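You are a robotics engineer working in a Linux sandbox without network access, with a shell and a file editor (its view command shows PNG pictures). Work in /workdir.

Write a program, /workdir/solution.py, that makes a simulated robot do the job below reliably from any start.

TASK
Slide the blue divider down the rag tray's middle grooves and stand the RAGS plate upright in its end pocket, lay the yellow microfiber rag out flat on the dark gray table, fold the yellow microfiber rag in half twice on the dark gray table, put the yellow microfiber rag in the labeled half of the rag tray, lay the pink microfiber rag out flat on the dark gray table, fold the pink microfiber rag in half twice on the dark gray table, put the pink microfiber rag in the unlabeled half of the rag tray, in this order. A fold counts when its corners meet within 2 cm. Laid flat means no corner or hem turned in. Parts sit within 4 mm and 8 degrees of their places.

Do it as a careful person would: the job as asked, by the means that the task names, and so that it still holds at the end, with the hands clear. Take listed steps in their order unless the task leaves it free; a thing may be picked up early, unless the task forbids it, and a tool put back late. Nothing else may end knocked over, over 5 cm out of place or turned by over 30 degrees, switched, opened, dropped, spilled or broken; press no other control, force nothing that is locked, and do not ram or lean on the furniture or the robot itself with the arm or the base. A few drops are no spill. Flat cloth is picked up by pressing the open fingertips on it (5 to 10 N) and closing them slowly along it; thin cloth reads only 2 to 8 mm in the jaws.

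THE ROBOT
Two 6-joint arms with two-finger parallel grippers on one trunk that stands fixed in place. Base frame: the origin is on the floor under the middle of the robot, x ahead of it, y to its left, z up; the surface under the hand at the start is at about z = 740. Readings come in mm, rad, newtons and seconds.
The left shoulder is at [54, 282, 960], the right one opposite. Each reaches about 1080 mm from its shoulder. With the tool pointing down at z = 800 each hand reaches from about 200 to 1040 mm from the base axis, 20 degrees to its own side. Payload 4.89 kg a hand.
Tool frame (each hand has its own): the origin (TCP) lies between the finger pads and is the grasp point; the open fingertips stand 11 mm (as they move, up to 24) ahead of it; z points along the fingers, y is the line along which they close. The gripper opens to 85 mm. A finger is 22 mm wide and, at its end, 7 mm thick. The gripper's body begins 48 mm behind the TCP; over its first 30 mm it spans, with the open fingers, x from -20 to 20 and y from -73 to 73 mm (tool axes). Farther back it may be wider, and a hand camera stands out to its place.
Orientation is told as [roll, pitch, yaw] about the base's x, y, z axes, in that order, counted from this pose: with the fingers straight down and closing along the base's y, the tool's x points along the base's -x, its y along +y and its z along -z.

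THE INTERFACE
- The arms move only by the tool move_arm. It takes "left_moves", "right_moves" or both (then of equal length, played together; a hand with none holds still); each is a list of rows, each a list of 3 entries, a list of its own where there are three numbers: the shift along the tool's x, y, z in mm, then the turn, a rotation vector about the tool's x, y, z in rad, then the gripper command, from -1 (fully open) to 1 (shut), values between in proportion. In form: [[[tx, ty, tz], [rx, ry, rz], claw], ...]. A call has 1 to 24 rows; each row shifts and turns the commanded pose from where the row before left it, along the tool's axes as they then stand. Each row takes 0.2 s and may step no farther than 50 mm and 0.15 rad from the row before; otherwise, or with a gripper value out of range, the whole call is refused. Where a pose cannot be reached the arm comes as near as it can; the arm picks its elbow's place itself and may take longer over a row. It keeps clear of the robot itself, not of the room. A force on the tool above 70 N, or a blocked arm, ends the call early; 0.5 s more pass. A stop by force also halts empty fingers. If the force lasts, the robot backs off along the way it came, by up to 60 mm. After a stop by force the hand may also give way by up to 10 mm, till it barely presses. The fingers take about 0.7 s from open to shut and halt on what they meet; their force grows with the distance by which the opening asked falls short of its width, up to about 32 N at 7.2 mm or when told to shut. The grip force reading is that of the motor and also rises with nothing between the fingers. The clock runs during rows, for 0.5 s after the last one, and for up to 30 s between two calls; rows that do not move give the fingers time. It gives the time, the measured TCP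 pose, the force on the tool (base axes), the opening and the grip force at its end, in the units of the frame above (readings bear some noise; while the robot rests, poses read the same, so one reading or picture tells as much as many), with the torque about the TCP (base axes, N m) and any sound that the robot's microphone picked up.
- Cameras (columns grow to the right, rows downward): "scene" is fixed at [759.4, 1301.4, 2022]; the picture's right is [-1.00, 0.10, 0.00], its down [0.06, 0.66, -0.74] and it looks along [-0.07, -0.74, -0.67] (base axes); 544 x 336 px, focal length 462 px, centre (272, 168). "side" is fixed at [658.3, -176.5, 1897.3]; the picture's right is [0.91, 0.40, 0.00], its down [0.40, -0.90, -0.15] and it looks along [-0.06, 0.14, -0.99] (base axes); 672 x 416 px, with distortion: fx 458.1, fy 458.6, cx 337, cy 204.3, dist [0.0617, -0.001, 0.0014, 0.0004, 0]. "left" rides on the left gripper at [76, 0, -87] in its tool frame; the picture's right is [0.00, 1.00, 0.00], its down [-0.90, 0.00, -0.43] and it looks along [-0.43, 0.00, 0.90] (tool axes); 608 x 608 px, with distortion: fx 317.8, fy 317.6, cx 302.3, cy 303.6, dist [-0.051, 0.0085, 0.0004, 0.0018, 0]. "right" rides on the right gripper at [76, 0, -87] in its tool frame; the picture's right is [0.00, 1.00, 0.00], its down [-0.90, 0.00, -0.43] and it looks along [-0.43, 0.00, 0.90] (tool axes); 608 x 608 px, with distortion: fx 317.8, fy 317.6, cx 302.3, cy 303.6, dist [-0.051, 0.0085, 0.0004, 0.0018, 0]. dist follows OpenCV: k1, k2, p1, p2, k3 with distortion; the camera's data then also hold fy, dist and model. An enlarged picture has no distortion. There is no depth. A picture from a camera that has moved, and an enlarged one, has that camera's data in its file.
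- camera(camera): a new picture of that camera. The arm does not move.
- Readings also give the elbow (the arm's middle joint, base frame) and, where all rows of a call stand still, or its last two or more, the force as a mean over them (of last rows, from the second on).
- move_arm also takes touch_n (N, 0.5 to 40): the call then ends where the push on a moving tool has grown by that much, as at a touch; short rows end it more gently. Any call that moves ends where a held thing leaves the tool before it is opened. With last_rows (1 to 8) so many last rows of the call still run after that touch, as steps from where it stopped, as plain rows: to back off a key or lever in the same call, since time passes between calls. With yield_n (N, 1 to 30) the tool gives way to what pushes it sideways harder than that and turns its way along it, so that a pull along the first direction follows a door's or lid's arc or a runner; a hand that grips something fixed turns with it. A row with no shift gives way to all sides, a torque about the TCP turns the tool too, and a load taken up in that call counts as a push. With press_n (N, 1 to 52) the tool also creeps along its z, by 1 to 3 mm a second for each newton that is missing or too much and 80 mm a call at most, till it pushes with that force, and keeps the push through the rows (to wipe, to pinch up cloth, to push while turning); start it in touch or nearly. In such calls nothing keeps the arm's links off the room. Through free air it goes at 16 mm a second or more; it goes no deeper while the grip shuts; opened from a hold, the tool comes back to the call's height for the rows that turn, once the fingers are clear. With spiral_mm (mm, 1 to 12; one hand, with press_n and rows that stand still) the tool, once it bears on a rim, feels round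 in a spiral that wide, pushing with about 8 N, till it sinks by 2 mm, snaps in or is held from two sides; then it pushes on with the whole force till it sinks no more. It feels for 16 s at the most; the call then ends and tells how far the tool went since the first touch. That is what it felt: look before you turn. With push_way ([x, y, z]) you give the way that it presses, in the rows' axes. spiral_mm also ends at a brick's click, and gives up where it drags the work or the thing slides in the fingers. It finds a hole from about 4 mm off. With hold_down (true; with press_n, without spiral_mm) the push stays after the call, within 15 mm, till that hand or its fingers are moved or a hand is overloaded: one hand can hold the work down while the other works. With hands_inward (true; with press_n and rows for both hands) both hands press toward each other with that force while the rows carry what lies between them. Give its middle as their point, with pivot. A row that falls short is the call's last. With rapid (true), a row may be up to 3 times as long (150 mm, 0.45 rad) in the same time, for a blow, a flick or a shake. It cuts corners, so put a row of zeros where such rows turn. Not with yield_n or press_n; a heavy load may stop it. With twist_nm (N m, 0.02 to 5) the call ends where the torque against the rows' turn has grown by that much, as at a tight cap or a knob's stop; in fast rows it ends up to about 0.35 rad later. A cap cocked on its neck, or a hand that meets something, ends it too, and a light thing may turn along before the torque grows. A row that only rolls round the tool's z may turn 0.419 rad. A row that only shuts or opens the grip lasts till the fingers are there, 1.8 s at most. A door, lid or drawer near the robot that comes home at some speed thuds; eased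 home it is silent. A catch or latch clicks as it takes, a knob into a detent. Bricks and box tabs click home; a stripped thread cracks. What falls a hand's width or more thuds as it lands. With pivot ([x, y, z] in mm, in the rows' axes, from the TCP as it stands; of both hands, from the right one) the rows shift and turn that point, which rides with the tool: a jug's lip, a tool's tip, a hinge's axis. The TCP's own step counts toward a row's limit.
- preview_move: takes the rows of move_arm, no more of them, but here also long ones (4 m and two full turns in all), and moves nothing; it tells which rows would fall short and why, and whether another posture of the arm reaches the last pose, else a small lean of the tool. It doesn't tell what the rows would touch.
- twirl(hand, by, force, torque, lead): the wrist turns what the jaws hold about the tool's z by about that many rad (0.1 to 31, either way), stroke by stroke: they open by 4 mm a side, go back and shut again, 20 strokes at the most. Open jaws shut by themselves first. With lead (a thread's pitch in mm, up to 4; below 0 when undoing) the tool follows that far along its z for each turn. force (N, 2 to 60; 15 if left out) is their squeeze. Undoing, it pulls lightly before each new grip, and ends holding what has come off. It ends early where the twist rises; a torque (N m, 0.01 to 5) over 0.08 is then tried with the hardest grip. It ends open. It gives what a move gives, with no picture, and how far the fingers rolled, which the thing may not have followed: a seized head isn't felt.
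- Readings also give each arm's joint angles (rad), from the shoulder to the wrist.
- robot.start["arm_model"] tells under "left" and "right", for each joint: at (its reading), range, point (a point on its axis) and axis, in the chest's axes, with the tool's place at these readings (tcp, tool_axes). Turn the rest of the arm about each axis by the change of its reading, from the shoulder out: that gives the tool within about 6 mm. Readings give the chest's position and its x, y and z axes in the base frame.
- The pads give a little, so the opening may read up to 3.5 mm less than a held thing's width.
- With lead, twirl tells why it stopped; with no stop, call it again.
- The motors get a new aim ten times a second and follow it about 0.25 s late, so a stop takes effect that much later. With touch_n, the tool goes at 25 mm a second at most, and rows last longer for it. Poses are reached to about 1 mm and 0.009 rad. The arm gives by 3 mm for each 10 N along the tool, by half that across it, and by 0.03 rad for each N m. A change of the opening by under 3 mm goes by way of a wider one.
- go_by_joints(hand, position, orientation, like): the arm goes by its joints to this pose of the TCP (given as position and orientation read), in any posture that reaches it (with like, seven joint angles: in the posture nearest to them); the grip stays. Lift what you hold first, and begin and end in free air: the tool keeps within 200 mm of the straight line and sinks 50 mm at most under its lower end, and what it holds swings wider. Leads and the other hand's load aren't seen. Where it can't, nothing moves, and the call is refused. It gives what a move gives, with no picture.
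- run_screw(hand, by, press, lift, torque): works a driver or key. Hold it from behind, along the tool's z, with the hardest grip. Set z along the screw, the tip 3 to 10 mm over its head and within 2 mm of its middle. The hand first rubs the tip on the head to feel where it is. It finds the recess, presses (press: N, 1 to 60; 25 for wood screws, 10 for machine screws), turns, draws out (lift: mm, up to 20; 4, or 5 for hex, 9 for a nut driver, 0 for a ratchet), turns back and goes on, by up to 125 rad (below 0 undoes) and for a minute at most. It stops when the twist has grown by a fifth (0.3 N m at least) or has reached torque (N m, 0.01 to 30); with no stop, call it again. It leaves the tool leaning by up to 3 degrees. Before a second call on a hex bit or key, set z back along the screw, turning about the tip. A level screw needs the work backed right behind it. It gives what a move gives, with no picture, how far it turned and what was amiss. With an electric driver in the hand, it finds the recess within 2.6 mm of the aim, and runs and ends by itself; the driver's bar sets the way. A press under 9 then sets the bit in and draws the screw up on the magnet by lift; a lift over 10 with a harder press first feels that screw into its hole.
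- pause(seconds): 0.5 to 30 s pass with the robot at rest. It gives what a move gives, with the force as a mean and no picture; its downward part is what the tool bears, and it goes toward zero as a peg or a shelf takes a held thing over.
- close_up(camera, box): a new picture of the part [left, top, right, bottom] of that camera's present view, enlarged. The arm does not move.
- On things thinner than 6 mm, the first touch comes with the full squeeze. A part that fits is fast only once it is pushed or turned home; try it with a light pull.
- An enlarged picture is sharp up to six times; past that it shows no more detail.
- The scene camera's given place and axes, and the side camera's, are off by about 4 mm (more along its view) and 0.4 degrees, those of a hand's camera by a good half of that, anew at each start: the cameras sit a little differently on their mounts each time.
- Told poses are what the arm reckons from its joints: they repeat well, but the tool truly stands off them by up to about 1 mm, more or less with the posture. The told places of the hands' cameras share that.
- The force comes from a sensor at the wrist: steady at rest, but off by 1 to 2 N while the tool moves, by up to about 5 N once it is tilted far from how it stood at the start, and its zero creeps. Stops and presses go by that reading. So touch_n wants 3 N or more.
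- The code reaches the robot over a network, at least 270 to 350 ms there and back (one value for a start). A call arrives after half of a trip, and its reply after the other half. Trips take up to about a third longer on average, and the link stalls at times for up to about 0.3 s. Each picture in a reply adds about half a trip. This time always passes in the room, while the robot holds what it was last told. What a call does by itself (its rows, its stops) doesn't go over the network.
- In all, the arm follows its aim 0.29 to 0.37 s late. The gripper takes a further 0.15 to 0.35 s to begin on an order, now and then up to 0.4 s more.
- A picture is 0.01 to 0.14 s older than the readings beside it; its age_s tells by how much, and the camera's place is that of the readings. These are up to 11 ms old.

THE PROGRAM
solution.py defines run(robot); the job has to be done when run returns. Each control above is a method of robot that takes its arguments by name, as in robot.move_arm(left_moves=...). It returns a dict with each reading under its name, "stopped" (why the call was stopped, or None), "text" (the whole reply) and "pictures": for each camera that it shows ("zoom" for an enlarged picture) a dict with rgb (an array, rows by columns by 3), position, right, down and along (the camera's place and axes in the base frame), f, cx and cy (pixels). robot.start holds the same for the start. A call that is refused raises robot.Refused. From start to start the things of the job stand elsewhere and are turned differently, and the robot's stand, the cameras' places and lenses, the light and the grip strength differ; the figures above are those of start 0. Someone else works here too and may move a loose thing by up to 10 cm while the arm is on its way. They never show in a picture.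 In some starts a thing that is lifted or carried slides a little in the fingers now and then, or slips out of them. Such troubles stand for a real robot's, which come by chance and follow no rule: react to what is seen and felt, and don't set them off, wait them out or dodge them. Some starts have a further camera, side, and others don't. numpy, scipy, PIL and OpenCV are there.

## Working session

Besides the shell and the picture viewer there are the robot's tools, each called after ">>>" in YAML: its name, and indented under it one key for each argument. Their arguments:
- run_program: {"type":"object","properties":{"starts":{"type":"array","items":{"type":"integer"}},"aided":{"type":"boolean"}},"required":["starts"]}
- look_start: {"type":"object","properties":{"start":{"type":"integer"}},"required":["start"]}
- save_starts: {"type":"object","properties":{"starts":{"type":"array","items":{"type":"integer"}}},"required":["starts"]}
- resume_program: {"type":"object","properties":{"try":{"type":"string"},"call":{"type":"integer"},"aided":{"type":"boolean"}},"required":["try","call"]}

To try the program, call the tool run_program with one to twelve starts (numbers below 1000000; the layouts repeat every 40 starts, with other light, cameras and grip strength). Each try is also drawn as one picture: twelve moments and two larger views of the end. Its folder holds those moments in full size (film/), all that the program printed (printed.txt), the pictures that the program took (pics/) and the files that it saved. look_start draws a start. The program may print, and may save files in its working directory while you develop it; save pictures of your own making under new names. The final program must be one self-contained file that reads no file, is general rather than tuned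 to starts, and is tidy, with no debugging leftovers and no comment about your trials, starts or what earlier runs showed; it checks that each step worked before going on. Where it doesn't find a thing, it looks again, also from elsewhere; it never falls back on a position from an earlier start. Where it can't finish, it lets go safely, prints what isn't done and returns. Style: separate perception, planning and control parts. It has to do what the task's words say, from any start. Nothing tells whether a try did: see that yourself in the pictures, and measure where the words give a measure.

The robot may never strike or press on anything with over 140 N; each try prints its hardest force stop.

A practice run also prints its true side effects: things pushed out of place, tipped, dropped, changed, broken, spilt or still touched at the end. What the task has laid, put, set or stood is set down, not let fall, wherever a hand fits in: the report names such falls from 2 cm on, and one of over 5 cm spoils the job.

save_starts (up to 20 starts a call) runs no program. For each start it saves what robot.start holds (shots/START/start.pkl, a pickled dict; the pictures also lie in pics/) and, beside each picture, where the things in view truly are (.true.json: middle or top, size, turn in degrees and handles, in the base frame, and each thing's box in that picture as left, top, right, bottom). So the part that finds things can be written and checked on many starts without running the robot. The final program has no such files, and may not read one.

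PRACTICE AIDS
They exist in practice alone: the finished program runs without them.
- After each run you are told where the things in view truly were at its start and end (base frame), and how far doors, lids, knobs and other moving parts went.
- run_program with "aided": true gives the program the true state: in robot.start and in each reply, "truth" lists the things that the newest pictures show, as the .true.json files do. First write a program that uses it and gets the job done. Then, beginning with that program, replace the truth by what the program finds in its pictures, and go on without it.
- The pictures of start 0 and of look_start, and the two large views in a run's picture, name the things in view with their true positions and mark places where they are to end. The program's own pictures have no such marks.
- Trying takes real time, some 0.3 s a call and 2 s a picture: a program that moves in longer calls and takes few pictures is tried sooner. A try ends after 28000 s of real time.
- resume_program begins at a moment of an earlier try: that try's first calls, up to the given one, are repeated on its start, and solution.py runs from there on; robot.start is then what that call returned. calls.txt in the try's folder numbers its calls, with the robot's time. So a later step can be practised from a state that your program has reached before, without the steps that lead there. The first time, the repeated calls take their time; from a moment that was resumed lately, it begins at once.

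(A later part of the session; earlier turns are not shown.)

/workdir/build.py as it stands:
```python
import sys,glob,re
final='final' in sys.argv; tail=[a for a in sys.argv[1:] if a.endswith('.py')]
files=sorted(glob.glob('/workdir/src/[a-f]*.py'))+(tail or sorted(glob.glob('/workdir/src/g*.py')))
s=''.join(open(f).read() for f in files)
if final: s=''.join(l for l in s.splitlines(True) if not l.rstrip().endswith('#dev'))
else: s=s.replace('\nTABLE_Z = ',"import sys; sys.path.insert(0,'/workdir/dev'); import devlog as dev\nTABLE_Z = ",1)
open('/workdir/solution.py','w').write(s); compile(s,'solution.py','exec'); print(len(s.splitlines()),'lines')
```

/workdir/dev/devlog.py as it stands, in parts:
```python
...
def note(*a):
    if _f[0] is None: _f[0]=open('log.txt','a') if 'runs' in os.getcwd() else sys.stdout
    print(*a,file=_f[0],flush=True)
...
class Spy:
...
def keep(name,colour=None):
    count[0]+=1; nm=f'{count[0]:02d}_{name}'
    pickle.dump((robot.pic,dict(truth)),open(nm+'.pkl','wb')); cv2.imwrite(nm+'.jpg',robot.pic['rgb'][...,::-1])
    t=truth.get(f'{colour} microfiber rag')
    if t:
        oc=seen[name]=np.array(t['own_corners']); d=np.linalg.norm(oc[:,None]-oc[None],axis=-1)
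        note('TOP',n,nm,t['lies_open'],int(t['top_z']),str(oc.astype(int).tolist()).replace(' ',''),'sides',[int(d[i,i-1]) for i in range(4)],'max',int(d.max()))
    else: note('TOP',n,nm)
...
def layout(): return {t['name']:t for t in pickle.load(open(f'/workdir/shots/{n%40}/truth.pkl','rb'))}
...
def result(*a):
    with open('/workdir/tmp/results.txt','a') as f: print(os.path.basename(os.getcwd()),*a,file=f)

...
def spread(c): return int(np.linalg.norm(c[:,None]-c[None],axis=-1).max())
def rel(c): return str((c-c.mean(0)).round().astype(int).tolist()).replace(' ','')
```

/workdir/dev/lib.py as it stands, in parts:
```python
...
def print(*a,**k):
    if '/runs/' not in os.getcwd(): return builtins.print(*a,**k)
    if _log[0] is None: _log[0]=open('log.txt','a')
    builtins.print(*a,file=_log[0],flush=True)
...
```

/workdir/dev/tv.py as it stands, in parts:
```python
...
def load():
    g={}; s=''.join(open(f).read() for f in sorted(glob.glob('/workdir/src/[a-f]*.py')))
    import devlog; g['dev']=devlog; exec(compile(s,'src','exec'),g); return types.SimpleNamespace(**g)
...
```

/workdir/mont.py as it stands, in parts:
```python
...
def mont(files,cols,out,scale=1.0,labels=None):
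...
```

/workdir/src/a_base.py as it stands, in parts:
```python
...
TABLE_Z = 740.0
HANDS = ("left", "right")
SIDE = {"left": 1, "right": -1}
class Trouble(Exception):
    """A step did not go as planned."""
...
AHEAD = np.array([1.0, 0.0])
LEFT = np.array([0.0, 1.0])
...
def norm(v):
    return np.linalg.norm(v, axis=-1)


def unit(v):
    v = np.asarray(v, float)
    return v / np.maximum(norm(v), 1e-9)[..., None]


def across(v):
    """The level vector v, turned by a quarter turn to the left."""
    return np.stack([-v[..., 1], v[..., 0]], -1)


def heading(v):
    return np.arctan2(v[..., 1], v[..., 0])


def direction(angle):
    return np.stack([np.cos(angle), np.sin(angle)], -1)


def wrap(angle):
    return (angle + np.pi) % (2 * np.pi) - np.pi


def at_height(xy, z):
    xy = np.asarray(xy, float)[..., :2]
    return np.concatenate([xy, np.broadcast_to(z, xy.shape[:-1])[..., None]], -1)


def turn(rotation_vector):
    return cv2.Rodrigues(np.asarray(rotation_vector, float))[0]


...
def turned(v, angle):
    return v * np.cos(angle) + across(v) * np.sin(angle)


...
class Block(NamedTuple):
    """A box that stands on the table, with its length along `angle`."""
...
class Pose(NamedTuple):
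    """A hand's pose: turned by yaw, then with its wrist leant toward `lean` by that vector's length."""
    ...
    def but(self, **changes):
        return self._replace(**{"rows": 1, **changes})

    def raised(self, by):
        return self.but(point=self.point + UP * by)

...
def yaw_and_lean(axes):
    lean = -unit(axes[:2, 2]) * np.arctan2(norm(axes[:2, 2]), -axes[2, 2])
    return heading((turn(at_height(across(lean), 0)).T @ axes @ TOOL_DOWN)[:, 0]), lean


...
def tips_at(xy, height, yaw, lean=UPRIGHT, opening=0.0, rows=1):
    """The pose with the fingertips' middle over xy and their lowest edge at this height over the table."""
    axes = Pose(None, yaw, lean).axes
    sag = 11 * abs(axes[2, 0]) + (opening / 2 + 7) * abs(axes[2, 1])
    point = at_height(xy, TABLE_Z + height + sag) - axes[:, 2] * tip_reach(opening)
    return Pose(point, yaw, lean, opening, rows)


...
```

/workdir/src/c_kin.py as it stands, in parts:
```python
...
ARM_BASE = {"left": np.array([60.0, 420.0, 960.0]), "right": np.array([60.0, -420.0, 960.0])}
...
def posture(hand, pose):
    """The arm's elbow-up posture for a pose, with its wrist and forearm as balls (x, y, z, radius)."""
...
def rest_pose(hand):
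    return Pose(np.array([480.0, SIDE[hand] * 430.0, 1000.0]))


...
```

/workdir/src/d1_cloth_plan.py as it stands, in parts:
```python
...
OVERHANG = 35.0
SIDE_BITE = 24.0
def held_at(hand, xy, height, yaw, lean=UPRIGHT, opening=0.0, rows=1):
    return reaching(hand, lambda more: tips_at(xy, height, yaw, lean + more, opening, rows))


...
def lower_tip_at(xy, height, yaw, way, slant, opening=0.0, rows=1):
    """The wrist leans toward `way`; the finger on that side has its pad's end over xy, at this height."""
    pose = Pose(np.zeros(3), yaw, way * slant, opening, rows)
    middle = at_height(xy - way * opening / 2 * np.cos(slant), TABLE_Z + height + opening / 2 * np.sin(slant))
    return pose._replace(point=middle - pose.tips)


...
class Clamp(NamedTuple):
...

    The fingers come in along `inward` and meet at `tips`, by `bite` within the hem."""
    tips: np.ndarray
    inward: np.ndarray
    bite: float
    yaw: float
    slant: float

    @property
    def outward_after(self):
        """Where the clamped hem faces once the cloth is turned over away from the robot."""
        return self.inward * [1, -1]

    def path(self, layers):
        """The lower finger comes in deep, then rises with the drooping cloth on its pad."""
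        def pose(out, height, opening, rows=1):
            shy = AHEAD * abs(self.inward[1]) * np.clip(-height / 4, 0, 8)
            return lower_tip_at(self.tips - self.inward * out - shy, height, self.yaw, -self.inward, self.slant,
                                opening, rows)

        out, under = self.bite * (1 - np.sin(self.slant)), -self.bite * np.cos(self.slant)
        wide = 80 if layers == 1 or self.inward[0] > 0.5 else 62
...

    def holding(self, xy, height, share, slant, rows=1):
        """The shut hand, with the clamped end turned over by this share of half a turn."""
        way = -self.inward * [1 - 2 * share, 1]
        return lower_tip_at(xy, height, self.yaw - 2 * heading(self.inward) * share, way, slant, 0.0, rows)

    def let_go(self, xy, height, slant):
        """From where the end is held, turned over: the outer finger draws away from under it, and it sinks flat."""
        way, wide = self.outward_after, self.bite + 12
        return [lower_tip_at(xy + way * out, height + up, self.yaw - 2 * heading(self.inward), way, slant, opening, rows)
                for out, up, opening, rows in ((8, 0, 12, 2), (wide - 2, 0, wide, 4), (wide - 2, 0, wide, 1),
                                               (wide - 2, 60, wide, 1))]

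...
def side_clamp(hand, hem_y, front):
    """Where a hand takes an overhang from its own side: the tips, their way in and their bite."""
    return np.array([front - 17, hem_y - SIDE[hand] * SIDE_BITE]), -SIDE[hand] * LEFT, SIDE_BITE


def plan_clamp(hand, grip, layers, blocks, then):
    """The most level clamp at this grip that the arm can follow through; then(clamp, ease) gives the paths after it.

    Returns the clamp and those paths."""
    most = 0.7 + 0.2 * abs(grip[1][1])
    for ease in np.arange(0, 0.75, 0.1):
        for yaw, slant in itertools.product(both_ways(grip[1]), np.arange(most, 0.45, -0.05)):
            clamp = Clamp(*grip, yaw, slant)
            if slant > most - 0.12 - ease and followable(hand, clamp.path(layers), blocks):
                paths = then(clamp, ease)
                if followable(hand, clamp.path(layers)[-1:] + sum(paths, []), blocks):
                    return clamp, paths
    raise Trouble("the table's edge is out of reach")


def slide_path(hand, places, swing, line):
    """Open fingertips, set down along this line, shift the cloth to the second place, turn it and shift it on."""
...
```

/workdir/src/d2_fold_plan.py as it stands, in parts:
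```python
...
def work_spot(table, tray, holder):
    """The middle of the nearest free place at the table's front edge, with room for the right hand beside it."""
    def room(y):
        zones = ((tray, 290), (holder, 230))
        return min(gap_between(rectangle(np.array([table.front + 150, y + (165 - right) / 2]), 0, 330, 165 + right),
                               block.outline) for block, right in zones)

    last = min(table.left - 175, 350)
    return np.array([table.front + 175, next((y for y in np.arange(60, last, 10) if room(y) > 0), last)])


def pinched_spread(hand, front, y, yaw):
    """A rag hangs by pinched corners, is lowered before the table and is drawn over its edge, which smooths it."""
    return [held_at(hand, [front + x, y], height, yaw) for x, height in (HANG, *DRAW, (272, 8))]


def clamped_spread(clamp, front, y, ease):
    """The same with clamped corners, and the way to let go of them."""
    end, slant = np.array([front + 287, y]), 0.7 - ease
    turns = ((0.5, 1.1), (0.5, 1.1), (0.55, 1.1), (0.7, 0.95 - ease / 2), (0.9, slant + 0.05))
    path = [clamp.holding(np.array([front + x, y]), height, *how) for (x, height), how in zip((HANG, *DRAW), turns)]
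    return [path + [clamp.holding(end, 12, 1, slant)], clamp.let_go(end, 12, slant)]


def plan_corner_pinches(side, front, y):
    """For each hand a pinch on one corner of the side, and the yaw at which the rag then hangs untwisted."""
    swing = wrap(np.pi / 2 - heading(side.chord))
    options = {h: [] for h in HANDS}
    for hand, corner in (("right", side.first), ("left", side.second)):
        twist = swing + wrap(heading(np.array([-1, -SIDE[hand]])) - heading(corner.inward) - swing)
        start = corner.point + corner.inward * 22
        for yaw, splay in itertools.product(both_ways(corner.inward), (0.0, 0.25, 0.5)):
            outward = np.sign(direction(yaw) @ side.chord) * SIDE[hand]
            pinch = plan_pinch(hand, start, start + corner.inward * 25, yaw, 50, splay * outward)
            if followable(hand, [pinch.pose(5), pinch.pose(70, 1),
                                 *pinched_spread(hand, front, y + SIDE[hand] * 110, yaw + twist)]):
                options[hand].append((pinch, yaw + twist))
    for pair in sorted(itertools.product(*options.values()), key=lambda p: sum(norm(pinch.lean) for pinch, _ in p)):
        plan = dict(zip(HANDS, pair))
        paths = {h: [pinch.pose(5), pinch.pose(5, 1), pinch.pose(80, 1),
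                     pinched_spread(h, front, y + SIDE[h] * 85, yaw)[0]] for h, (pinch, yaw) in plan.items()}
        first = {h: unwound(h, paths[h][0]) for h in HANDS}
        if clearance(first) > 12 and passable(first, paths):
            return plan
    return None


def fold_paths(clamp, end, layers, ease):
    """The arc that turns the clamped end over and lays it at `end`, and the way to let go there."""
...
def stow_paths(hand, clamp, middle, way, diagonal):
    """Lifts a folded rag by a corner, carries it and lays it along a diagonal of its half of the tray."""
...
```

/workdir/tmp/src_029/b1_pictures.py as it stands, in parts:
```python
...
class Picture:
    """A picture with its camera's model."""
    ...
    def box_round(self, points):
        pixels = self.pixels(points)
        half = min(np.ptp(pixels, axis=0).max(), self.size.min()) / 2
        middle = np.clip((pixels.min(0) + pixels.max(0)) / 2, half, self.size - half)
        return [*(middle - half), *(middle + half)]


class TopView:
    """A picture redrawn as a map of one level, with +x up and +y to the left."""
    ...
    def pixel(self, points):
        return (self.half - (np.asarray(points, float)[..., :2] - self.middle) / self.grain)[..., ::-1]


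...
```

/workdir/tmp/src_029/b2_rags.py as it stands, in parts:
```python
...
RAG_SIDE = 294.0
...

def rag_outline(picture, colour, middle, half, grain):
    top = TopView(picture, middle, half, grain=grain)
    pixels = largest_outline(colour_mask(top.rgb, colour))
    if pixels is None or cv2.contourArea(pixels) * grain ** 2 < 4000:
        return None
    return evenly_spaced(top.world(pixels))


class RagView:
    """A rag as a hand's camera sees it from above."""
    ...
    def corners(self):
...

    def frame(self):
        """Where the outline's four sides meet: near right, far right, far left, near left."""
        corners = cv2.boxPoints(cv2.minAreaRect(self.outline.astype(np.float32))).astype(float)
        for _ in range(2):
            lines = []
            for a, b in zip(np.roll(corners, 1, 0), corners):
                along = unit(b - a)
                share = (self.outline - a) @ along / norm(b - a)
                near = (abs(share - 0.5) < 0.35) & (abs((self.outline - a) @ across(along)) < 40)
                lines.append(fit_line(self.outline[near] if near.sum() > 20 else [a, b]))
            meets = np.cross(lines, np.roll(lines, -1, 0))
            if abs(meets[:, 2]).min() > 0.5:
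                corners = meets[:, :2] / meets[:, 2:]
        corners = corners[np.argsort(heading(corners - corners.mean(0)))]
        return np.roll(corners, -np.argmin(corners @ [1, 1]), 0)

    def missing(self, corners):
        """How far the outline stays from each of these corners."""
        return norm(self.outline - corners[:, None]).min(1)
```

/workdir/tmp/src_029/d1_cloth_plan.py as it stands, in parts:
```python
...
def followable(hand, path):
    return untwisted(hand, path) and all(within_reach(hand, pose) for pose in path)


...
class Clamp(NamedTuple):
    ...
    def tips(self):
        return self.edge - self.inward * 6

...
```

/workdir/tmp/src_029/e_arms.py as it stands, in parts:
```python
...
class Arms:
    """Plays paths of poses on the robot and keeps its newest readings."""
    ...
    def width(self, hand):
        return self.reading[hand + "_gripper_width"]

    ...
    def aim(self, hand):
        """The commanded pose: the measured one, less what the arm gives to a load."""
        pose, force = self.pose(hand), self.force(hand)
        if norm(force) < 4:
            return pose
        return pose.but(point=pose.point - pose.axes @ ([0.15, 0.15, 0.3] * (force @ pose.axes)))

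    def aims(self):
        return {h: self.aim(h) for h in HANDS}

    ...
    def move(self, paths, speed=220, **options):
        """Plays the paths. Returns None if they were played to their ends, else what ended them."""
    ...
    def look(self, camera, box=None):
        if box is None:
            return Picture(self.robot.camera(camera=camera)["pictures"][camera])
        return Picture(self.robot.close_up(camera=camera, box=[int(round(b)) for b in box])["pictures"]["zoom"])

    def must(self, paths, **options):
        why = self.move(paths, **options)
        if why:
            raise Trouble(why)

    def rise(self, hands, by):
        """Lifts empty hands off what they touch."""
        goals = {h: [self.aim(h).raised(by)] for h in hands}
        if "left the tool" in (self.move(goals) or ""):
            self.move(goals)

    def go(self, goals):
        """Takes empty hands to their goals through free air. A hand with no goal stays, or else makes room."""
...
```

```bash
cd /workdir; python3 - <<'E'
def sub(f,a,b):
    s=open(f).read(); assert a in s,(f,a); open(f,'w').write(s.replace(a,b,1))
f='src/d1_cloth_plan.py'
sub(f,'''    def holding(self, xy, height, share, slant, rows=1):
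        """The shut hand, with the clamped end turned over by this share of half a turn."""
        way = -self.inward * [1 - 2 * share, 1]
        return lower_tip_at(xy, height, self.yaw - 2 * heading(self.inward) * share, way, slant, 0.0, rows)
''','''    def yaw_at(self, share):
        return self.yaw - 1.9 * heading(self.inward) * share

    def holding(self, xy, height, share, slant):
        """The shut hand, with the clamped end turned over by this share."""
        return lower_tip_at(xy, height, self.yaw_at(share), -self.inward * [1 - 2 * share, 1], slant)
''')
sub(f,"self.yaw - 2 * heading(self.inward), way, slant, opening, rows)","self.yaw_at(1), way, slant, opening, rows)")
f='src/d2_fold_plan.py'
sub(f,"np.arange(60, last, 10)","np.arange(180, last, 10)")
sub(f,"def plan_corner_pinches(side, front, y):","def plan_corner_pinches(side, front, y, blocks):")
sub(f,"*pinched_spread(hand, front, y + SIDE[hand] * 110, yaw + twist)]):","*pinched_spread(hand, front, y + SIDE[hand] * 110, yaw + twist)], blocks):")
f='src/b2_rags.py'
sub(f,'''    def frame(self):
        """Where the outline's four sides meet: near right, far right, far left, near left."""''','''    def ends_facing(self, way):
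        """The two outermost corners of the side that faces this way."""
        return self.outline[[np.argmax(self.outline @ turned(way, angle)) for angle in (np.pi / 4, -np.pi / 4)]]

    def frame(self, way=-AHEAD):
        """Where the outline's four sides meet: near right, far right, far left, near left, as seen from this way."""''')
sub(f,"np.argmin(corners @ [1, 1]), 0)","np.argmax(corners @ turned(way, np.pi / 4)), 0)")
sub(f,'''        return norm(self.outline - corners[:, None]).min(1)
''','''        return norm(self.outline - corners[:, None]).min(1)

    def is_flat(self):
        """Whether the rag shows its whole square, with its hem all round."""
        frame = self.frame()
        dev.note('flat?', side_lengths(frame), self.missing(frame), round(self.area / RAG_SIDE ** 2, 3), round(self.hem.mean(), 2))  #dev
        return (side_lengths(frame).min() > 0.95 * RAG_SIDE and self.missing(frame).max() < 11
                and self.area > 0.95 * RAG_SIDE ** 2 and self.hem.mean() > 0.8)
''')
sub(f,'''def rag_outline(''','''def side_lengths(corners):
    return norm(np.roll(corners, -1, 0) - corners)


def rag_outline(''')
sub(f,'''    @property
    def bulge(self):''','''    @property
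    def outward(self):
        return -across(unit(self.chord))

    @property
    def bulge(self):''')
E
cat > src/f1_cloth_ctl.py <<'E'


# ---------------------------------------------------------------- control: cloth

def each(things, pick):
    return {h: pick(thing) for h, thing in things.items()}


class ClothWork:
    """The hands' work on one rag."""

    def __init__(self, arms, scene, colour, middle):
        self.arms, self.scene, self.colour, self.middle = arms, scene, colour, middle

    def view(self):
        """Looks at the rag from right above, wherever it has got to."""
        for _ in range(3):
            over = self.middle
            self.arms.go({"left": held_at("left", over + [5, 0], 290, 0.0, opening=85),
                          "right": held_at("right", [min(over[0] - 50, 600), over[1] - 350], 270, 0.0, opening=85)})
            wide = self.arms.look("left")
            outline = rag_outline(wide, self.colour, over, 400, 2.0)
            if outline is None:
                raise Trouble("rag lost")
            self.middle = (outline.min(0) + outline.max(0)) / 2
            if norm(self.middle - over) < 75:
                break
        margin = outline + 22 * unit(outline - self.middle)
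        view = RagView(self.arms.look("left", wide.box_round(at_height(margin, TABLE_Z))), self.colour, self.middle)
        dev.keep(dev.caller() + '_' + self.colour[0].upper(), self.colour)  #dev
        return view

    def holds(self, hands):
        return all(self.arms.width(h) > 0.8 for h in hands)

    def check_hold(self, hands):
        if not self.holds(hands):
            raise Trouble("the fingers hold nothing")

    def slide(self, start, goal, swing, line):
        """Shifts and turns the rag with open fingertips pressed on it. Wide turns are made well within the table."""
        arms, places = self.arms, (start, self.scene.spot if abs(swing) > 0.35 else start, goal)
        path = next(filter(None, (slide_path("left", places, swing, turned(line, slew))
                                  for slew in (0, 0.8, -0.8, 1.6))), None)
        if path is None:
            raise Trouble("the rag is out of reach")
        arms.go({"left": path[0].raised(70)})
        arms.must({"left": path[:1]})
        arms.must({"left": [path[0].but(rows=5)]}, press_n=6)
        sunk = arms.aim("left").point[2] - path[0].point[2]
        arms.move({"left": [pose.raised(sunk) for pose in path[1:]]}, speed=130, press_n=6)
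        arms.rise(["left"], 70)
        self.middle = goal + turned(self.middle - start, swing)

    def to_edge(self, view, way, locate, target):
        """Slides the rag till the end that now faces this way juts out over the table's edge, round the target.

        locate(view, way) tells the way in which that end truly faces, and its corners. Returns the last view."""
        for _ in range(5):
            way, ends = locate(view, way)
            middle, swing = ends.mean(0), wrap(np.pi - heading(way))
            dev.note('to_edge', ends - target, round(swing, 2))  #dev
            if abs(ends[:, 0] - target[0]).max() < 8 and abs(middle[1] - target[1]) < 25 and abs(swing) < 0.2:
                return view
            start = middle - way * min(125, (middle - view.middle) @ way)
            narrow = norm(ends[0] - ends[-1]) < 200
            self.slide(start, target + turned(start - middle, swing), swing, way if narrow else across(way))
            view, way = self.view(), turned(way, swing)
        raise Trouble("the rag does not come to the table's edge")

    def pinch(self, pinches):
        arms = self.arms
        arms.go(each(pinches, lambda p: p.pose(70)))
        arms.must(each(pinches, lambda p: [p.pose(6)]))
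        arms.must(each(pinches, lambda p: [p.pose(6, rows=4), *(p.pose(6, s) for s in np.linspace(0, 1, 7)[1:])]),
                  press_n=9)
        self.check_hold(pinches)

    def clamp(self, clamps, layers):
        paths = each(clamps, lambda c: c.path(layers))
        self.arms.go(each(paths, lambda p: p[0]))
        self.arms.must(each(paths, lambda p: p[1:]), speed=150)
        self.check_hold(clamps)

    def stretch(self):
        """Draws the hands apart till the hanging rag is taut. Returns each hand's y, eased off a little."""
        arms, y = self.arms, self.scene.spot[1]
        arms.move({h: [pose.but(point=pose.point + [0, y + SIDE[h] * 150 - pose.tips[1], 0], rows=12)]
                   for h, pose in arms.aims().items()}, touch_n=4)
        dev.note('span', round(arms.pose("left").tips[1] - arms.pose("right").tips[1]))  #dev
        return {h: arms.pose(h).tips[1] - SIDE[h] * 4 for h in HANDS}

    def spread_by_corners(self, view, side):
        """Pinches the two corners of a side, lets the rag hang by them and draws it onto the table."""
        arms, scene, front, y = self.arms, self.scene, self.scene.table.front, self.scene.spot[1]
        for _ in range(3):
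            swing = -heading(side.outward)
            plan = abs(swing) < 1 and plan_corner_pinches(side, front, y, scene.blocks)
            if plan:
                break
            self.slide(view.middle, scene.spot - [20, 0], swing, LEFT)
            view = self.view()
            side = best_side(view, AHEAD)
        else:
            raise Trouble("the rag's corners are out of reach")
        self.pinch(each(plan, lambda p: p[0]))
        arms.must({h: [pinch.pose(80, 1), pinched_spread(h, front, y + SIDE[h] * 85, yaw)[0]]
                   for h, (pinch, yaw) in plan.items()})
        paths = {h: pinched_spread(h, front, at, plan[h][1])[1:] for h, at in self.stretch().items()}
        arms.must(paths, speed=180)
        self.middle = np.array([front + 155, y])
        arms.move(each(paths, lambda p: [tips_at(p[-1].tips, height, p[-1].yaw, p[-1].lean, 36, rows)
                                         for height, rows in ((8, 3), (8, 1), (70, 1))]))

    def spread_from_edge(self, view, side):
        """Clamps the two corners of a side at the table's edge, lets the rag hang and draws it onto the table."""
        arms, scene, front = self.arms, self.scene, self.scene.table.front

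        def locate(seen, way):
            ends = seen.ends_facing(way)
            ends[:, 0] -= 0.15 * np.maximum(front - ends[:, 0], 0)
            return across(unit(ends[1] - ends[0])), ends

        view = self.to_edge(view, side.outward, locate, np.array([front - OVERHANG, scene.spot[1]]))
        band = view.outline[abs(view.outline[:, 0] - front + 14) < 8, 1]
        clamps, eases = {}, {}
        for hand, hem_y in (("left", band.max()), ("right", band.min())):
            grip = side_clamp(hand, hem_y, front)
            clamps[hand], eases[hand] = plan_clamp(hand, grip, 1, scene.blocks,
                                                   lambda clamp, ease: clamped_spread(clamp, front, grip[0][1], ease))
        self.clamp(clamps, 1)
        arms.must({h: [c.holding(c.tips + [15, 0] + c.inward * 2, 60, 0.25, 1.0),
                       c.holding(c.tips + [45, 0] + c.inward * 5, 130, 0.45, 1.1),
                       clamped_spread(c, front, c.tips[1] - SIDE[h] * 6, eases[h])[0][0]] for h, c in clamps.items()})
        paths = {h: clamped_spread(clamps[h], front, at, eases[h]) for h, at in self.stretch().items()}
        arms.must(each(paths, lambda p: p[0][1:]), speed=180)
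        self.middle = np.array([front + 155, scene.spot[1]])
        arms.move(each(paths, lambda p: p[1]), speed=150)

    def lay_flat(self, passes=4):
        for _ in range(passes):
            view = self.view()
            if view.is_flat():
                return view
            side = best_side(view, -AHEAD)
            if view.area > 0.55 * RAG_SIDE ** 2 and side.bulge < 40 and norm(side.chord) > 220:
                self.spread_from_edge(view, side)
            else:
                self.spread_by_corners(view, best_side(view, AHEAD, 0.1))
        raise Trouble("the rag does not come to lie flat")

    def fold(self, view, way, layers):
        """Folds the end that faces this way onto the other end. Returns the view after it."""
        arms, scene, front = self.arms, self.scene, self.scene.table.front
        lengths = side_lengths(view.frame(way))[[0, 2], None]

        def sides(seen, way):
            frame = seen.frame(way)
            return frame[[1, 2]], unit(frame[[0, 3]] - frame[[1, 2]])

        def locate(seen, way):
            far, ways = sides(seen, way)
            return unit(ways.sum(0)), far + ways * lengths

        view = self.to_edge(view, way, locate, np.array([front - OVERHANG, scene.spot[1]]))
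        clamps, paths = {}, {}
        for hand, far, along, length in zip(("right", "left"), *sides(view, -AHEAD), lengths):
            lying = (far[0] - front + 17) / -along[0]
            grip = side_clamp(hand, far[1] + along[1] * lying, front)
            end = far + along * (length - lying + dev.opt.get('excess', (0, 3, 10))[layers]) + grip[1] * SIDE_BITE
            clamps[hand], ease = plan_clamp(hand, grip, layers, scene.blocks,
                                            lambda clamp, ease: fold_paths(clamp, end, layers, ease))
            paths[hand] = fold_paths(clamps[hand], end, layers, ease)
            dev.note('fold', hand, far, length, round(lying), end, ease)  #dev
        self.clamp(clamps, layers)
        arms.must(each(paths, lambda p: p[0]), speed=110)
        self.check_hold(HANDS)
        arms.move(each(paths, lambda p: p[1]), speed=150)
        self.middle = view.middle + AHEAD * lengths.mean() / 4
        view = self.view()
        dev.note('folded', side_lengths(view.frame()), view.missing(view.frame()))  #dev
        return view

    def stow(self, view, way, half):
        """Takes the folded rag by the corner that faces this way and lays it in this half of the tray."""
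        arms, scene, front = self.arms, self.scene, self.scene.table.front

        def diagonal(seen, way):
            near, _, far, _ = seen.frame(turned(way, -np.pi / 4))
            return far, near - far

        length = norm(diagonal(view, way)[1])

        def locate(seen, way):
            far, along = diagonal(seen, way)
            return unit(along), (far + unit(along) * length)[None]

        view = self.to_edge(view, way, locate, np.array([front - 44, 110]))
        way, (corner,) = locate(view, -AHEAD)
        bite = (front - 6 - corner[0]) / -way[0]
        grip = corner - way * bite, -way, bite
        middle = scene.half_middle(half)
        for way in sorted(direction(scene.tray.angle + np.pi / 4 + np.arange(4) * np.pi / 2), key=lambda w: w[0]):
            try:
                clamp, _ = plan_clamp("right", grip, 4, (), lambda c, ease: stow_paths("right", c, middle, way, length))
                break
            except Trouble:
                pass
        else:
            raise Trouble("the tray is out of reach")
        carry, lay, leave = stow_paths("right", clamp, middle, way, length)
        arms.go({"left": rest_pose("left")})
        self.clamp({"right": clamp}, 4)
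        arms.must({"right": carry}, speed=150)
        self.check_hold(["right"])
        arms.must({"right": lay}, speed=90)
        arms.move({"right": leave})
        arms.go({"right": held_at("right", middle + [5, 0], 250, 0.0, opening=85)})
        arms.look("right", [150, 50, 450, 350])
        dev.keep('tray_' + self.colour[0].upper(), self.colour)  #dev
E
python3 - <<'E'
def sub(f,a,b):
    s=open(f).read(); assert a in s,(f,a); open(f,'w').write(s.replace(a,b,1))
f='/workdir/src/d1_cloth_plan.py'
sub(f,'''
    Returns the clamp and those paths."""''','''
    Returns the clamp, and by how much the hand's slant has to be eased where it lets go."""''')
sub(f,'''                paths = then(clamp, ease)
                if followable(hand, clamp.path(layers)[-1:] + sum(paths, []), blocks):
                    return clamp, paths
''','''                if followable(hand, clamp.path(layers)[-1:] + sum(then(clamp, ease), []), blocks):
                    return clamp, ease
''')
sub('/workdir/src/d2_fold_plan.py','''def pinched_spread(''','''def best_side(view, way, liking=0.5):
    """The most trusted side of the rag, with some liking for those that face this way."""
    sides = view.sides()
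    if not sides:
        raise Trouble("the rag shows no side")
    return max(sides, key=lambda side: side.trust + liking * side.outward @ way)


def pinched_spread(''')
open('/workdir/dev/devlog.py','a').write('''
def caller(): return sys._getframe(2).f_code.co_name.replace('_','')[:10]
''')
E
cat > dev/head.py <<'E'

import types
class TrueScene:
    def __init__(s):
        T=s.T=dev.layout(); tab=np.array(T['dark gray table']['top']); s.table=types.SimpleNamespace(front=tab[0]-289,back=tab[0]+289,left=tab[1]+605,right=tab[1]-605)
        dv=T['tray divider']; tr=T['rag tray']
        s.tray=Block(np.array(tr['centre'][:2]),np.radians(tr['yaw']),np.array([196,393,50.])); s.holder=Block((np.array(dv['centre'])+T['label plate']['centre'])[:2]/2,np.radians(dv['yaw']),np.array([210,75,28.]))
        s.blocks=[s.tray,s.holder]; s.spot=work_spot(s.table,s.tray,s.holder)
    def half_middle(s,half): return np.array(s.T[half+' half of the rag tray']['top'][:2])
def prefix(robot):
    A=Arms(dev.Spy(robot)); S=TrueScene()
    return A,S,{c:ClothWork(A,S,c,np.array(S.T[c+' microfiber rag']['centre'][:2])) for c in('yellow','pink')}
def park(W):
    v=W.view(); t=W.scene.table; g=np.array([t.back-15-(v.outline[:,0].max()-v.middle[0]),max(v.middle[1],W.scene.holder.outline[:,1].max()+150)])
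    if v.outline[:,0].min()<t.front+325: W.slide(v.middle,g,0.,LEFT)
def report(): dev.result(*[f'{k} {dev.rel(c)} {dev.spread(c)};' for k,c in dev.seen.items() if k[:4] in('fold','tray')])
E
cat > dev/t_a.py <<'E'
def run(robot):
    A,S,W=prefix(robot); W=W['yellow']; W.middle=S.spot=np.array([S.table.front+175,180.])
    try:
        v=W.view(); v=W.fold(v,-AHEAD,1); dev.seen['fold1']=dev.seen['fold_Y']; v=W.fold(v,LEFT,2); W.stow(v,unit([1,1]),'labeled')
    except Trouble as e: dev.note('TROUBLE',e)
    report()
E
cat dev/head.py dev/t_a.py > tmp/t.py; python3 build.py tmp/t.py; sed -i 's/out.append(f.{c.yaw:+.0f}.*/out.append(f"{c.yaw:+.0f}\/{c.slant:.2f}\/{P:.1f}")/' tmp/feas.py; python3 tmp/feas.py; python3 -c "
import pickle
print([t['name'] for t in pickle.load(open('shots/5/truth.pkl','rb'))])"
```

```text
1073 lines
0 411 600 230 +0/0.90/0.0 -3/0.90/0.0 +0/0.90/0.0 -3/0.90/0.0 +0/0.90/0.0 -3/0.90/0.0 0.1
1 411 500 180 +0/0.90/0.0 -3/0.90/0.0 +0/0.90/0.0 -3/0.90/0.0 +0/0.90/0.0 -3/0.90/0.0 0.1
2 411 600 180 +0/0.90/0.0 -3/0.90/0.0 +0/0.90/0.0 -3/0.90/0.0 +0/0.90/0.0 -3/0.90/0.0 0.1
3 511 550 180 +0/0.90/0.0 -3/0.90/0.0 +0/0.90/0.0 -3/0.90/0.0 +0/0.90/0.0 -3/0.90/0.0 0.1
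4 461 600 270 +0/0.90/0.0 -3/0.90/0.0 +0/0.90/0.0 -3/0.90/0.0 +0/0.90/0.0 -3/0.90/0.0 0.1
5 411 450 180 +0/0.90/0.0 -3/0.90/0.0 +0/0.90/0.0 -3/0.90/0.0 +0/0.90/0.0 -3/0.90/0.0 0.1
6 561 550 260 +0/0.90/0.0 -3/0.90/0.0 +0/0.90/0.0 -3/0.90/0.0 +0/0.90/0.0 -3/0.90/0.0 0.1
7 361 650 180 +0/0.90/0.0 -3/0.90/0.0 +0/0.90/0.0 -3/0.90/0.0 --- -3/0.90/0.0 0.3
8 511 550 320 +0/0.90/0.0 -3/0.90/0.0 +0/0.90/0.0 -3/0.90/0.0 +0/0.90/0.0 -3/0.90/0.0 0.1
9 361 550 210 +0/0.90/0.0 -3/0.90/0.0 +0/0.90/0.0 -3/0.90/0.0 --- -3/0.90/0.0 0.3
10 561 500 180 +0/0.90/0.0 -3/0.90/0.0 +0/0.90/0.0 -3/0.90/0.0 +0/0.90/0.0 -3/0.90/0.0 0.1
11 361 550 180 +0/0.90/0.0 -3/0.90/0.0 +0/0.90/0.0 -3/0.90/0.0 --- -3/0.90/0.0 0.3
12 411 650 180 +0/0.90/0.0 -3/0.90/0.0 +0/0.90/0.0 -3/0.90/0.0 +0/0.90/0.0 -3/0.90/0.0 0.1
13 511 500 190 +0/0.90/0.0 -3/0.90/0.0 +0/0.90/0.0 -3/0.90/0.0 +0/0.90/0.0 -3/0.90/0.0 0.1
14 411 500 210 +0/0.90/0.0 -3/0.90/0.0 +0/0.90/0.0 -3/0.90/0.0 +0/0.90/0.0 -3/0.90/0.0 0.1
15 461 600 180 +0/0.90/0.0 -3/0.90/0.0 +0/0.90/0.0 -3/0.90/0.0 +0/0.90/0.0 -3/0.90/0.0 0.1
16 461 500 200 +0/0.90/0.0 -3/0.90/0.0 +0/0.90/0.0 -3/0.90/0.0 +0/0.90/0.0 -3/0.90/0.0 0.1
17 511 450 180 +0/0.90/0.0 -3/0.90/0.0 +0/0.90/0.0 -3/0.90/0.0 +0/0.90/0.0 -3/0.90/0.0 0.1
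18 461 650 350 +0/0.90/0.0 -3/0.90/0.0 +0/0.90/0.0 -3/0.90/0.0 +0/0.90/0.0 -3/0.90/0.0 0.1
19 411 550 330 +0/0.90/0.0 -3/0.90/0.0 +0/0.90/0.0 -3/0.90/0.0 +0/0.90/0.0 -3/0.90/0.0 0.1
['rag tray', 'tray divider', 'label plate', 'yellow microfiber rag', 'dark gray table', 'labeled half of the rag tray', 'pink microfiber rag', 'unlabeled half of the rag tray', 'divider holder']
```

```bash
cd /workdir; python3 - <<'E'
def sub(f,a,b):
    s=open(f).read(); assert a in s,(f,a); open(f,'w').write(s.replace(a,b,1))
sub('src/d2_fold_plan.py','''    last = min(table.left - 175, 350)
    return np.array([table.front + 175, next((y for y in np.arange(180, last, 10) if room(y) > 0), last)])''','''    first, last = 180 + 1.5 * max(0, 415 - table.front), min(table.left - 175, 350)
    return np.array([table.front + 175, next((y for y in np.arange(first, last, 10) if room(y) > 0), last)])''')
E
python3 tmp/feas.py | grep -e ---; python3 build.py tmp/t.py; ls runs | grep 011
```

```text
1073 lines
011_start0
011_start10
011_start11
011_start2
011_start40
011_start42
011_start45
011_start49
011_start5
011_start50
011_start51
011_start9
```

>>> resume_program:
  try: "011_start5"
  call: 51
  aided: true

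```text
start 5: the program ran to its end; ended at 147 s after 15 calls; force stops 1, the hardest at 70 N; side effects: none; picture: runs/030_start5/film.png
truly, at the start (base frame, mm): rag tray middle [577.0, -434.0, 765.0], turned -10.0 degrees; tray divider middle [821.0, -219.0, 775.0], turned -91.0 degrees; label plate middle [777.0, -218.0, 775.0], turned -91.0 degrees; yellow microfiber rag middle [505.0, 171.0, 756.0], its own corners [[546.0, 241.0, 741.0], [463.0, 176.0, 763.0], [439.0, 50.0, 743.0], [585.0, 208.0, 742.0]], 29% lying open; dark gray table top [700.0, -155.0, 740.0], turned -90.0 degrees; labeled half of the rag tray top [562.0, -524.0, 743.0], turned -10.0 degrees; pink microfiber rag middle [788.0, 116.0, 763.0], its own corners [[846.0, 201.0, 741.0], [790.0, 142.0, 741.0], [868.0, 11.0, 754.0], [722.0, 134.0, 741.0]], 30% lying open; unlabeled half of the rag tray top [594.0, -335.0, 743.0], turned -10.0 degrees; divider holder middle [799.0, -219.0, 754.0], turned -91.0 degrees
truly, at the end (base frame, mm): rag tray middle [577.0, -434.0, 765.0], turned -10.0 degrees; tray divider middle [821.0, -219.0, 775.0], turned -91.0 degrees; label plate middle [777.0, -218.0, 775.0], turned -91.0 degrees; yellow microfiber rag middle [524.0, 177.0, 740.0], its own corners [[392.0, 329.0, 725.0], [394.0, 39.0, 716.0], [663.0, 27.0, 745.0], [671.0, 309.0, 749.0]], 95% lying open; dark gray table top [700.0, -155.0, 740.0], turned -90.0 degrees; labeled half of the rag tray top [562.0, -524.0, 743.0], turned -10.0 degrees; pink microfiber rag middle [877.0, 333.0, 761.0], its own corners [[919.0, 422.0, 759.0], [920.0, 317.0, 741.0], [928.0, 231.0, 742.0], [825.0, 343.0, 741.0]], 21% lying open; unlabeled half of the rag tray top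 [594.0, -335.0, 743.0], turned -10.0 degrees
```

```bash
cd /workdir; cut -c1-260 runs/030_start5/log.txt; ls runs/030_start5 runs/030_start5/film
```

```text
[123.0 #1] view:850 n=4 l [590, 180, 1041] F[-0.2, -0.4, 0.2] w85.1 r [536, -170, 1020] F[-0.3, -0.3, 0.3] w85.1
[125.6 #3] view:850 n=4 l [605, 92, 1040] F[0.2, 0.1, 0.1] w85.1 r [548, -257, 1021] F[-0.1, -0.4, 0.9] w85.1
TOP 5 01_run_Y 1.0 749 [[458,246,741],[453,-47,741],[741,-57,746],[749,230,749]] sides [291, 293, 288, 287] max 414
to_edge [[  75.3 -229.3]
 [  79.7   63.5]] 0.03
[128.8 #6] slide:878 n=5 l [579, 94, 828] F[-0.4, -0.3, 0.6] w85.1 r [548, -258, 1021] F[-0.6, -0.3, 0.6] w85.1
[130.2 #7] slide:879 n=2 l [579, 94, 758] F[-0.7, 0.7, 0.2] w85.1
[132.1 #8] slide:880 n=5 press_n l [579, 94, 752] F[-1.8, 1.0, 7.5] w85.7
[135.2 #9] slide:882 n=8 press_n l [501, 180, 752] F[0.9, -1.6, 4.8] w85.1
[136.6 #10] slide:883 n=2 l [500, 181, 820] F[0.5, 0.0, -0.7] w84.4
[138.6 #11] view:850 n=5 l [527, 179, 1041] F[-0.4, 0.0, 0.0] w84.4 r [473, -170, 1022] F[0.2, -0.1, 0.3] w85.1
TOP 5 02_toedge_Y 0.95 749 [[392,329,725],[394,39,716],[663,27,745],[671,309,749]] sides [280, 290, 270, 282] max 406
to_edge [[  -3.9 -144.4]
 [   2.2  147.2]] 0.04
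fold right [663.   28.7] [291.] 269 [638.   53.3] 0.0
fold left [666.9 312.9] [289.1] 273 [648.1 289.9] 0.0
[144.7 #14] clamp:912 n=12 l [394, 328, 840] F[-1.5, -1.2, 1.4] w80.4 r [394, 32, 840] F[1.8, -3.3, 2.6] w80.4
[146.4 #15] clamp:913 n=20 r [389, 30, 776] F[1.8, -3.0, 3.6] w80.4 l [389, 330, 774] F[-1.0, -0.8, 1.5] w80.4 stopped in row 5 (left hand): the force on the tool passed its limit at 70 N (the readings are from after the stop); the commanded pose is now the me
TROUBLE stopped in row 5 (left hand): the force on the tool passed its limit at 70 N (the readings are from after the stop); the commanded pose is now the measured one
runs/030_start5:
01_run_Y.jpg
01_run_Y.pkl
02_toedge_Y.jpg
02_toedge_Y.pkl
calls.txt
film
film.png
log.txt
pics
printed.txt
solution.py

runs/030_start5/film:
00_119s.png
01_119s.png
02_126s.png
03_126s.png
04_126s.png
05_135s.png
06_135s.png
07_145s.png
08_145s.png
09_145s.png
10_147s.png
11_147s.png
```

```bash
cd /workdir; cat > tmp/e.py <<'E'
import sys; sys.path.insert(0,'/workdir/dev'); from tv import *
ims=[]
for f,m in(('runs/030_start5/02_toedge_Y.pkl',[411,330]),('runs/030_start5/02_toedge_Y.pkl',[411,30])):
    pic,tr=pickle.load(open(f,'rb')); P=L.Picture(pic); T=L.TopView(P,m,45,z=740,grain=.2); im=np.clip(T.rgb[...,::-1]*1.8,0,255).astype(np.uint8)
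    for x in(400,411,420): y=int(T.pixel([x,0])[1]); cv2.line(im,(0,y),(25,y),(0,0,255))
    ims.append(im)
ims.append(cv2.resize(cv2.imread('runs/030_start5/film/10_147s.png'),None,fx=1,fy=1)[:450,:450]); print(cv2.imread('runs/030_start5/film/10_147s.png').shape,tr['dark gray table'])
mont(ims[:2],2,'v/a.png',1)
E
python3 tmp/e.py
```

```text
(400, 640, 3) {'name': 'dark gray table', 'top': [700.0, -155.0, 740.0], 'size': [1210.0, 578.0], 'yaw': -90.0}
```

View /workdir/v/a.png

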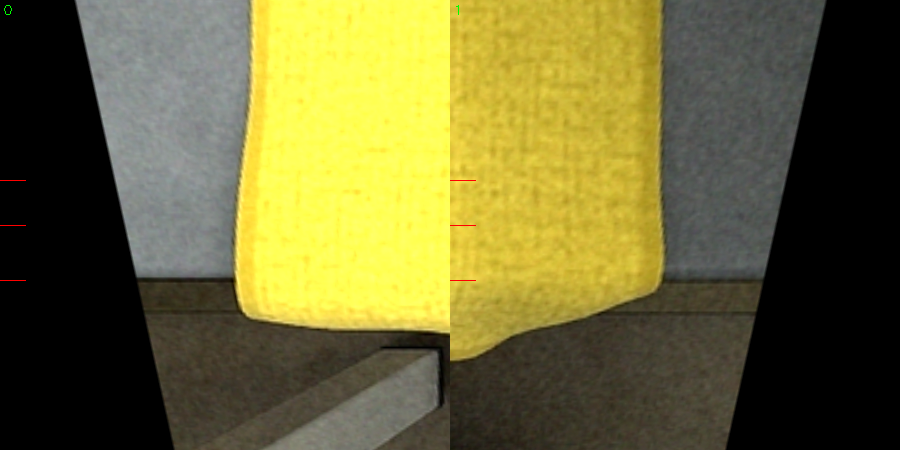

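View /workdir/runs/030_start5/film/10_147s.png

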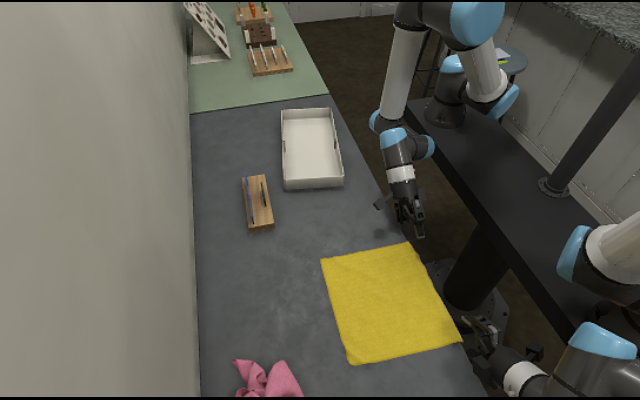

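```bash
cd /workdir; cat > tmp/col3.py <<'E'
import sys; sys.path.insert(0,'/workdir/dev'); from tv import *
def pose(xy,z,s,b,op):
    R=L.turn([0,-s,0])@L.turn([-b,0,0])@L.turn([0,0,-np.pi/2])@L.TOOL_DOWN
    yaw,lean=L.yaw_and_lean(R); p=L.Pose(np.zeros(3),yaw,lean,op)
    c=R[:,1]*np.sign(R[0,1])
    return p._replace(point=np.array([*xy,740+z])+c*op/2-p.tips)
def ok(h,p):
    a=L.posture(h,p); wrist,j=a.links[:2,:3]; span=817-a.spare_reach
    return L.norm(wrist[:2]-L.ARM_BASE[h][:2])>165 and span>(158 if j[2]>905 else 176) and not(a.links[:4,0].min()<232 and min(j[2],wrist[2])<863) and a.spare_reach>14
for h in L.HANDS:
 print(h,'        ',*[f'{y//10:2d}' for y in range(-60,520,30)])
 for front in(350,400,450,500):
  for b in((-20,0,20,35,45,55,65) if h=='left' else(-35,-20,0,20)):
    s=''
    for y in range(-60,520,30):
        best=0
        for sl in np.arange(.3,.91,.1):
            if all(ok(h,pose([front+x,y],z,sl,np.radians(b),op)) for x,z,op in((-36,20,70),(-36,-38,70),(-2,-38,70),(4,4,0))): best=sl
        s+=f' {int(round(best*10)) or "."} '
    print(f'{front} {b:3d}      ',s)
E
python3 tmp/col3.py
```

```text
left          -6 -3  0  3  6  9 12 15 18 21 24 27 30 33 36 39 42 45 48 51
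350 -20        9  9  9  9  9  8  8  8  7  7  7  4  3  .  .  .  .  .  .  . 
350   0        7  7  7  7  7  7  7  7  4  3  .  .  .  .  .  .  .  .  .  . 
350  20        5  5  5  5  5  5  4  .  .  .  .  .  .  .  .  .  .  .  .  . 
350  35        .  .  .  3  3  3  .  .  .  .  .  .  .  .  .  .  .  3  5  8 
350  45        .  .  .  .  .  .  .  .  .  .  .  .  .  .  .  3  5  7  7  7 
350  55        3  .  .  .  .  .  .  .  .  .  .  .  .  .  .  .  .  .  .  . 
350  65        6  5  3  .  .  .  .  .  .  .  .  .  .  .  .  .  .  .  .  . 
400 -20        9  9  8  8  8  8  8  7  7  7  7  6  6  4  3  3  .  .  .  . 
400   0        7  7  7  7  7  7  7  7  6  6  4  3  3  .  .  .  .  .  .  . 
400  20        5  5  5  5  5  5  5  5  3  3  .  .  .  .  .  .  .  3  3  4 
400  35        5  4  4  4  3  3  4  3  .  .  .  .  .  .  3  3  4  5  8  8 
400  45        6  5  5  5  4  4  3  3  .  .  .  3  3  4  5  6  7  7  7  7 
400  55        9  8  7  6  5  4  3  .  .  .  .  .  .  .  .  .  .  .  .  . 
400  65        9  9  9  9  8  4  3  3  3  3  3  3  3  3  3  .  .  .  .  . 
450 -20        8  8  8  8  8  7  7  7  7  7  7  6  6  6  6  6  5  4  4  4 
450   0        7  7  7  7  7  7  7  6  6  6  6  6  5  4  4  4  4  4  4  4 
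450  20        6  6  6  6  6  6  5  5  6  5  4  4  4  4  4  4  4  5  5  6 
450  35        8  8  8  7  7  7  6  6  5  5  4  4  4  4  5  6  7  8  8  8 
450  45        9  9  9  9  9  9  7  5  4  5  5  5  5  6  7  7  7  7  7  7 
450  55        9  9  9  9  9  9  7  5  5  4  4  4  4  4  4  4  4  4  4  4 
450  65        9  9  9  9  9  9  8  7  7  7  7  7  7  7  7  7  7  7  7  7 
500 -20        9  9  9  9  9  8  8  8  8  8  8  8  8  8  9  8  7  6  6  5 
500   0        9  9  8  8  8  8  8  8  8  8  8  8  7  6  6  6  6  6  6  7 
500  20        9  9  9  9  9  9  9  9  9  8  7  6  6  6  6  6  6  7  8  9 
500  35        9  9  9  9  9  9  9  9  8  7  6  6  7  7  7  8  8  8  8  8 
500  45        9  9  9  9  9  9  9  9  8  7  6  6  7  7  7  7  7  7  7  7 
500  55        9  9  9  9  9  9  9  9  9  8  8  7  8  8  8  8  8  8  8  8 
500  65        9  9  9  9  9  9  9  9  9  9  9  9  9  9  9  9  9  9  9  9 
right          -6 -3  0  3  6  9 12 15 18 21 24 27 30 33 36 39 42 45 48 51
350 -35        3  3  .  .  .  .  .  .  .  3  3  3  3  3  3  3  3  3  3  4 
350 -20        5  5  5  5  5  5  5  5  5  5  6  6  6  6  6  6  6  6  6  6 
350   0        7  7  7  7  7  7  8  8  8  8  8  8  8  8  8  8  8  8  .  . 
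350  20        9  9  9  9  9  9  9  9  9  9  9  9  9  9  9  9  .  .  .  . 
400 -35        3  4  4  4  5  5  5  5  5  5  6  6  6  6  6  6  6  6  6  6 
400 -20        5  5  5  5  5  5  5  5  5  5  5  6  6  6  6  6  6  6  6  6 
400   0        7  7  7  7  7  7  7  7  7  8  8  8  8  8  8  8  8  8  .  . 
400  20        8  8  8  9  9  9  9  9  9  9  9  9  9  9  9  .  .  .  .  . 
450 -35        7  7  8  8  8  8  9  9  9  9  9  9  9  9  9  9  9  9  9  9 
450 -20        6  6  6  6  6  7  7  7  7  7  7  7  7  7  7  7  8  8  8  8 
450   0        7  7  7  7  7  7  7  7  7  7  8  8  8  8  8  8  8  8  .  . 
450  20        8  8  8  8  8  8  9  9  9  9  9  9  9  9  9  .  .  .  .  . 
500 -35        9  9  9  9  9  9  9  9  9  9  9  9  9  9  9  9  9  9  9  9 
500 -20        9  9  9  9  9  9  9  9  9  9  9  9  9  9  9  9  9  9  9  . 
500   0        8  8  8  9  9  9  9  9  9  9  9  9  9  9  9  9  9  .  .  . 
500  20        9  9  9  9  9  9  9  9  9  9  9  9  9  9  .  .  .  .  .  . 
```

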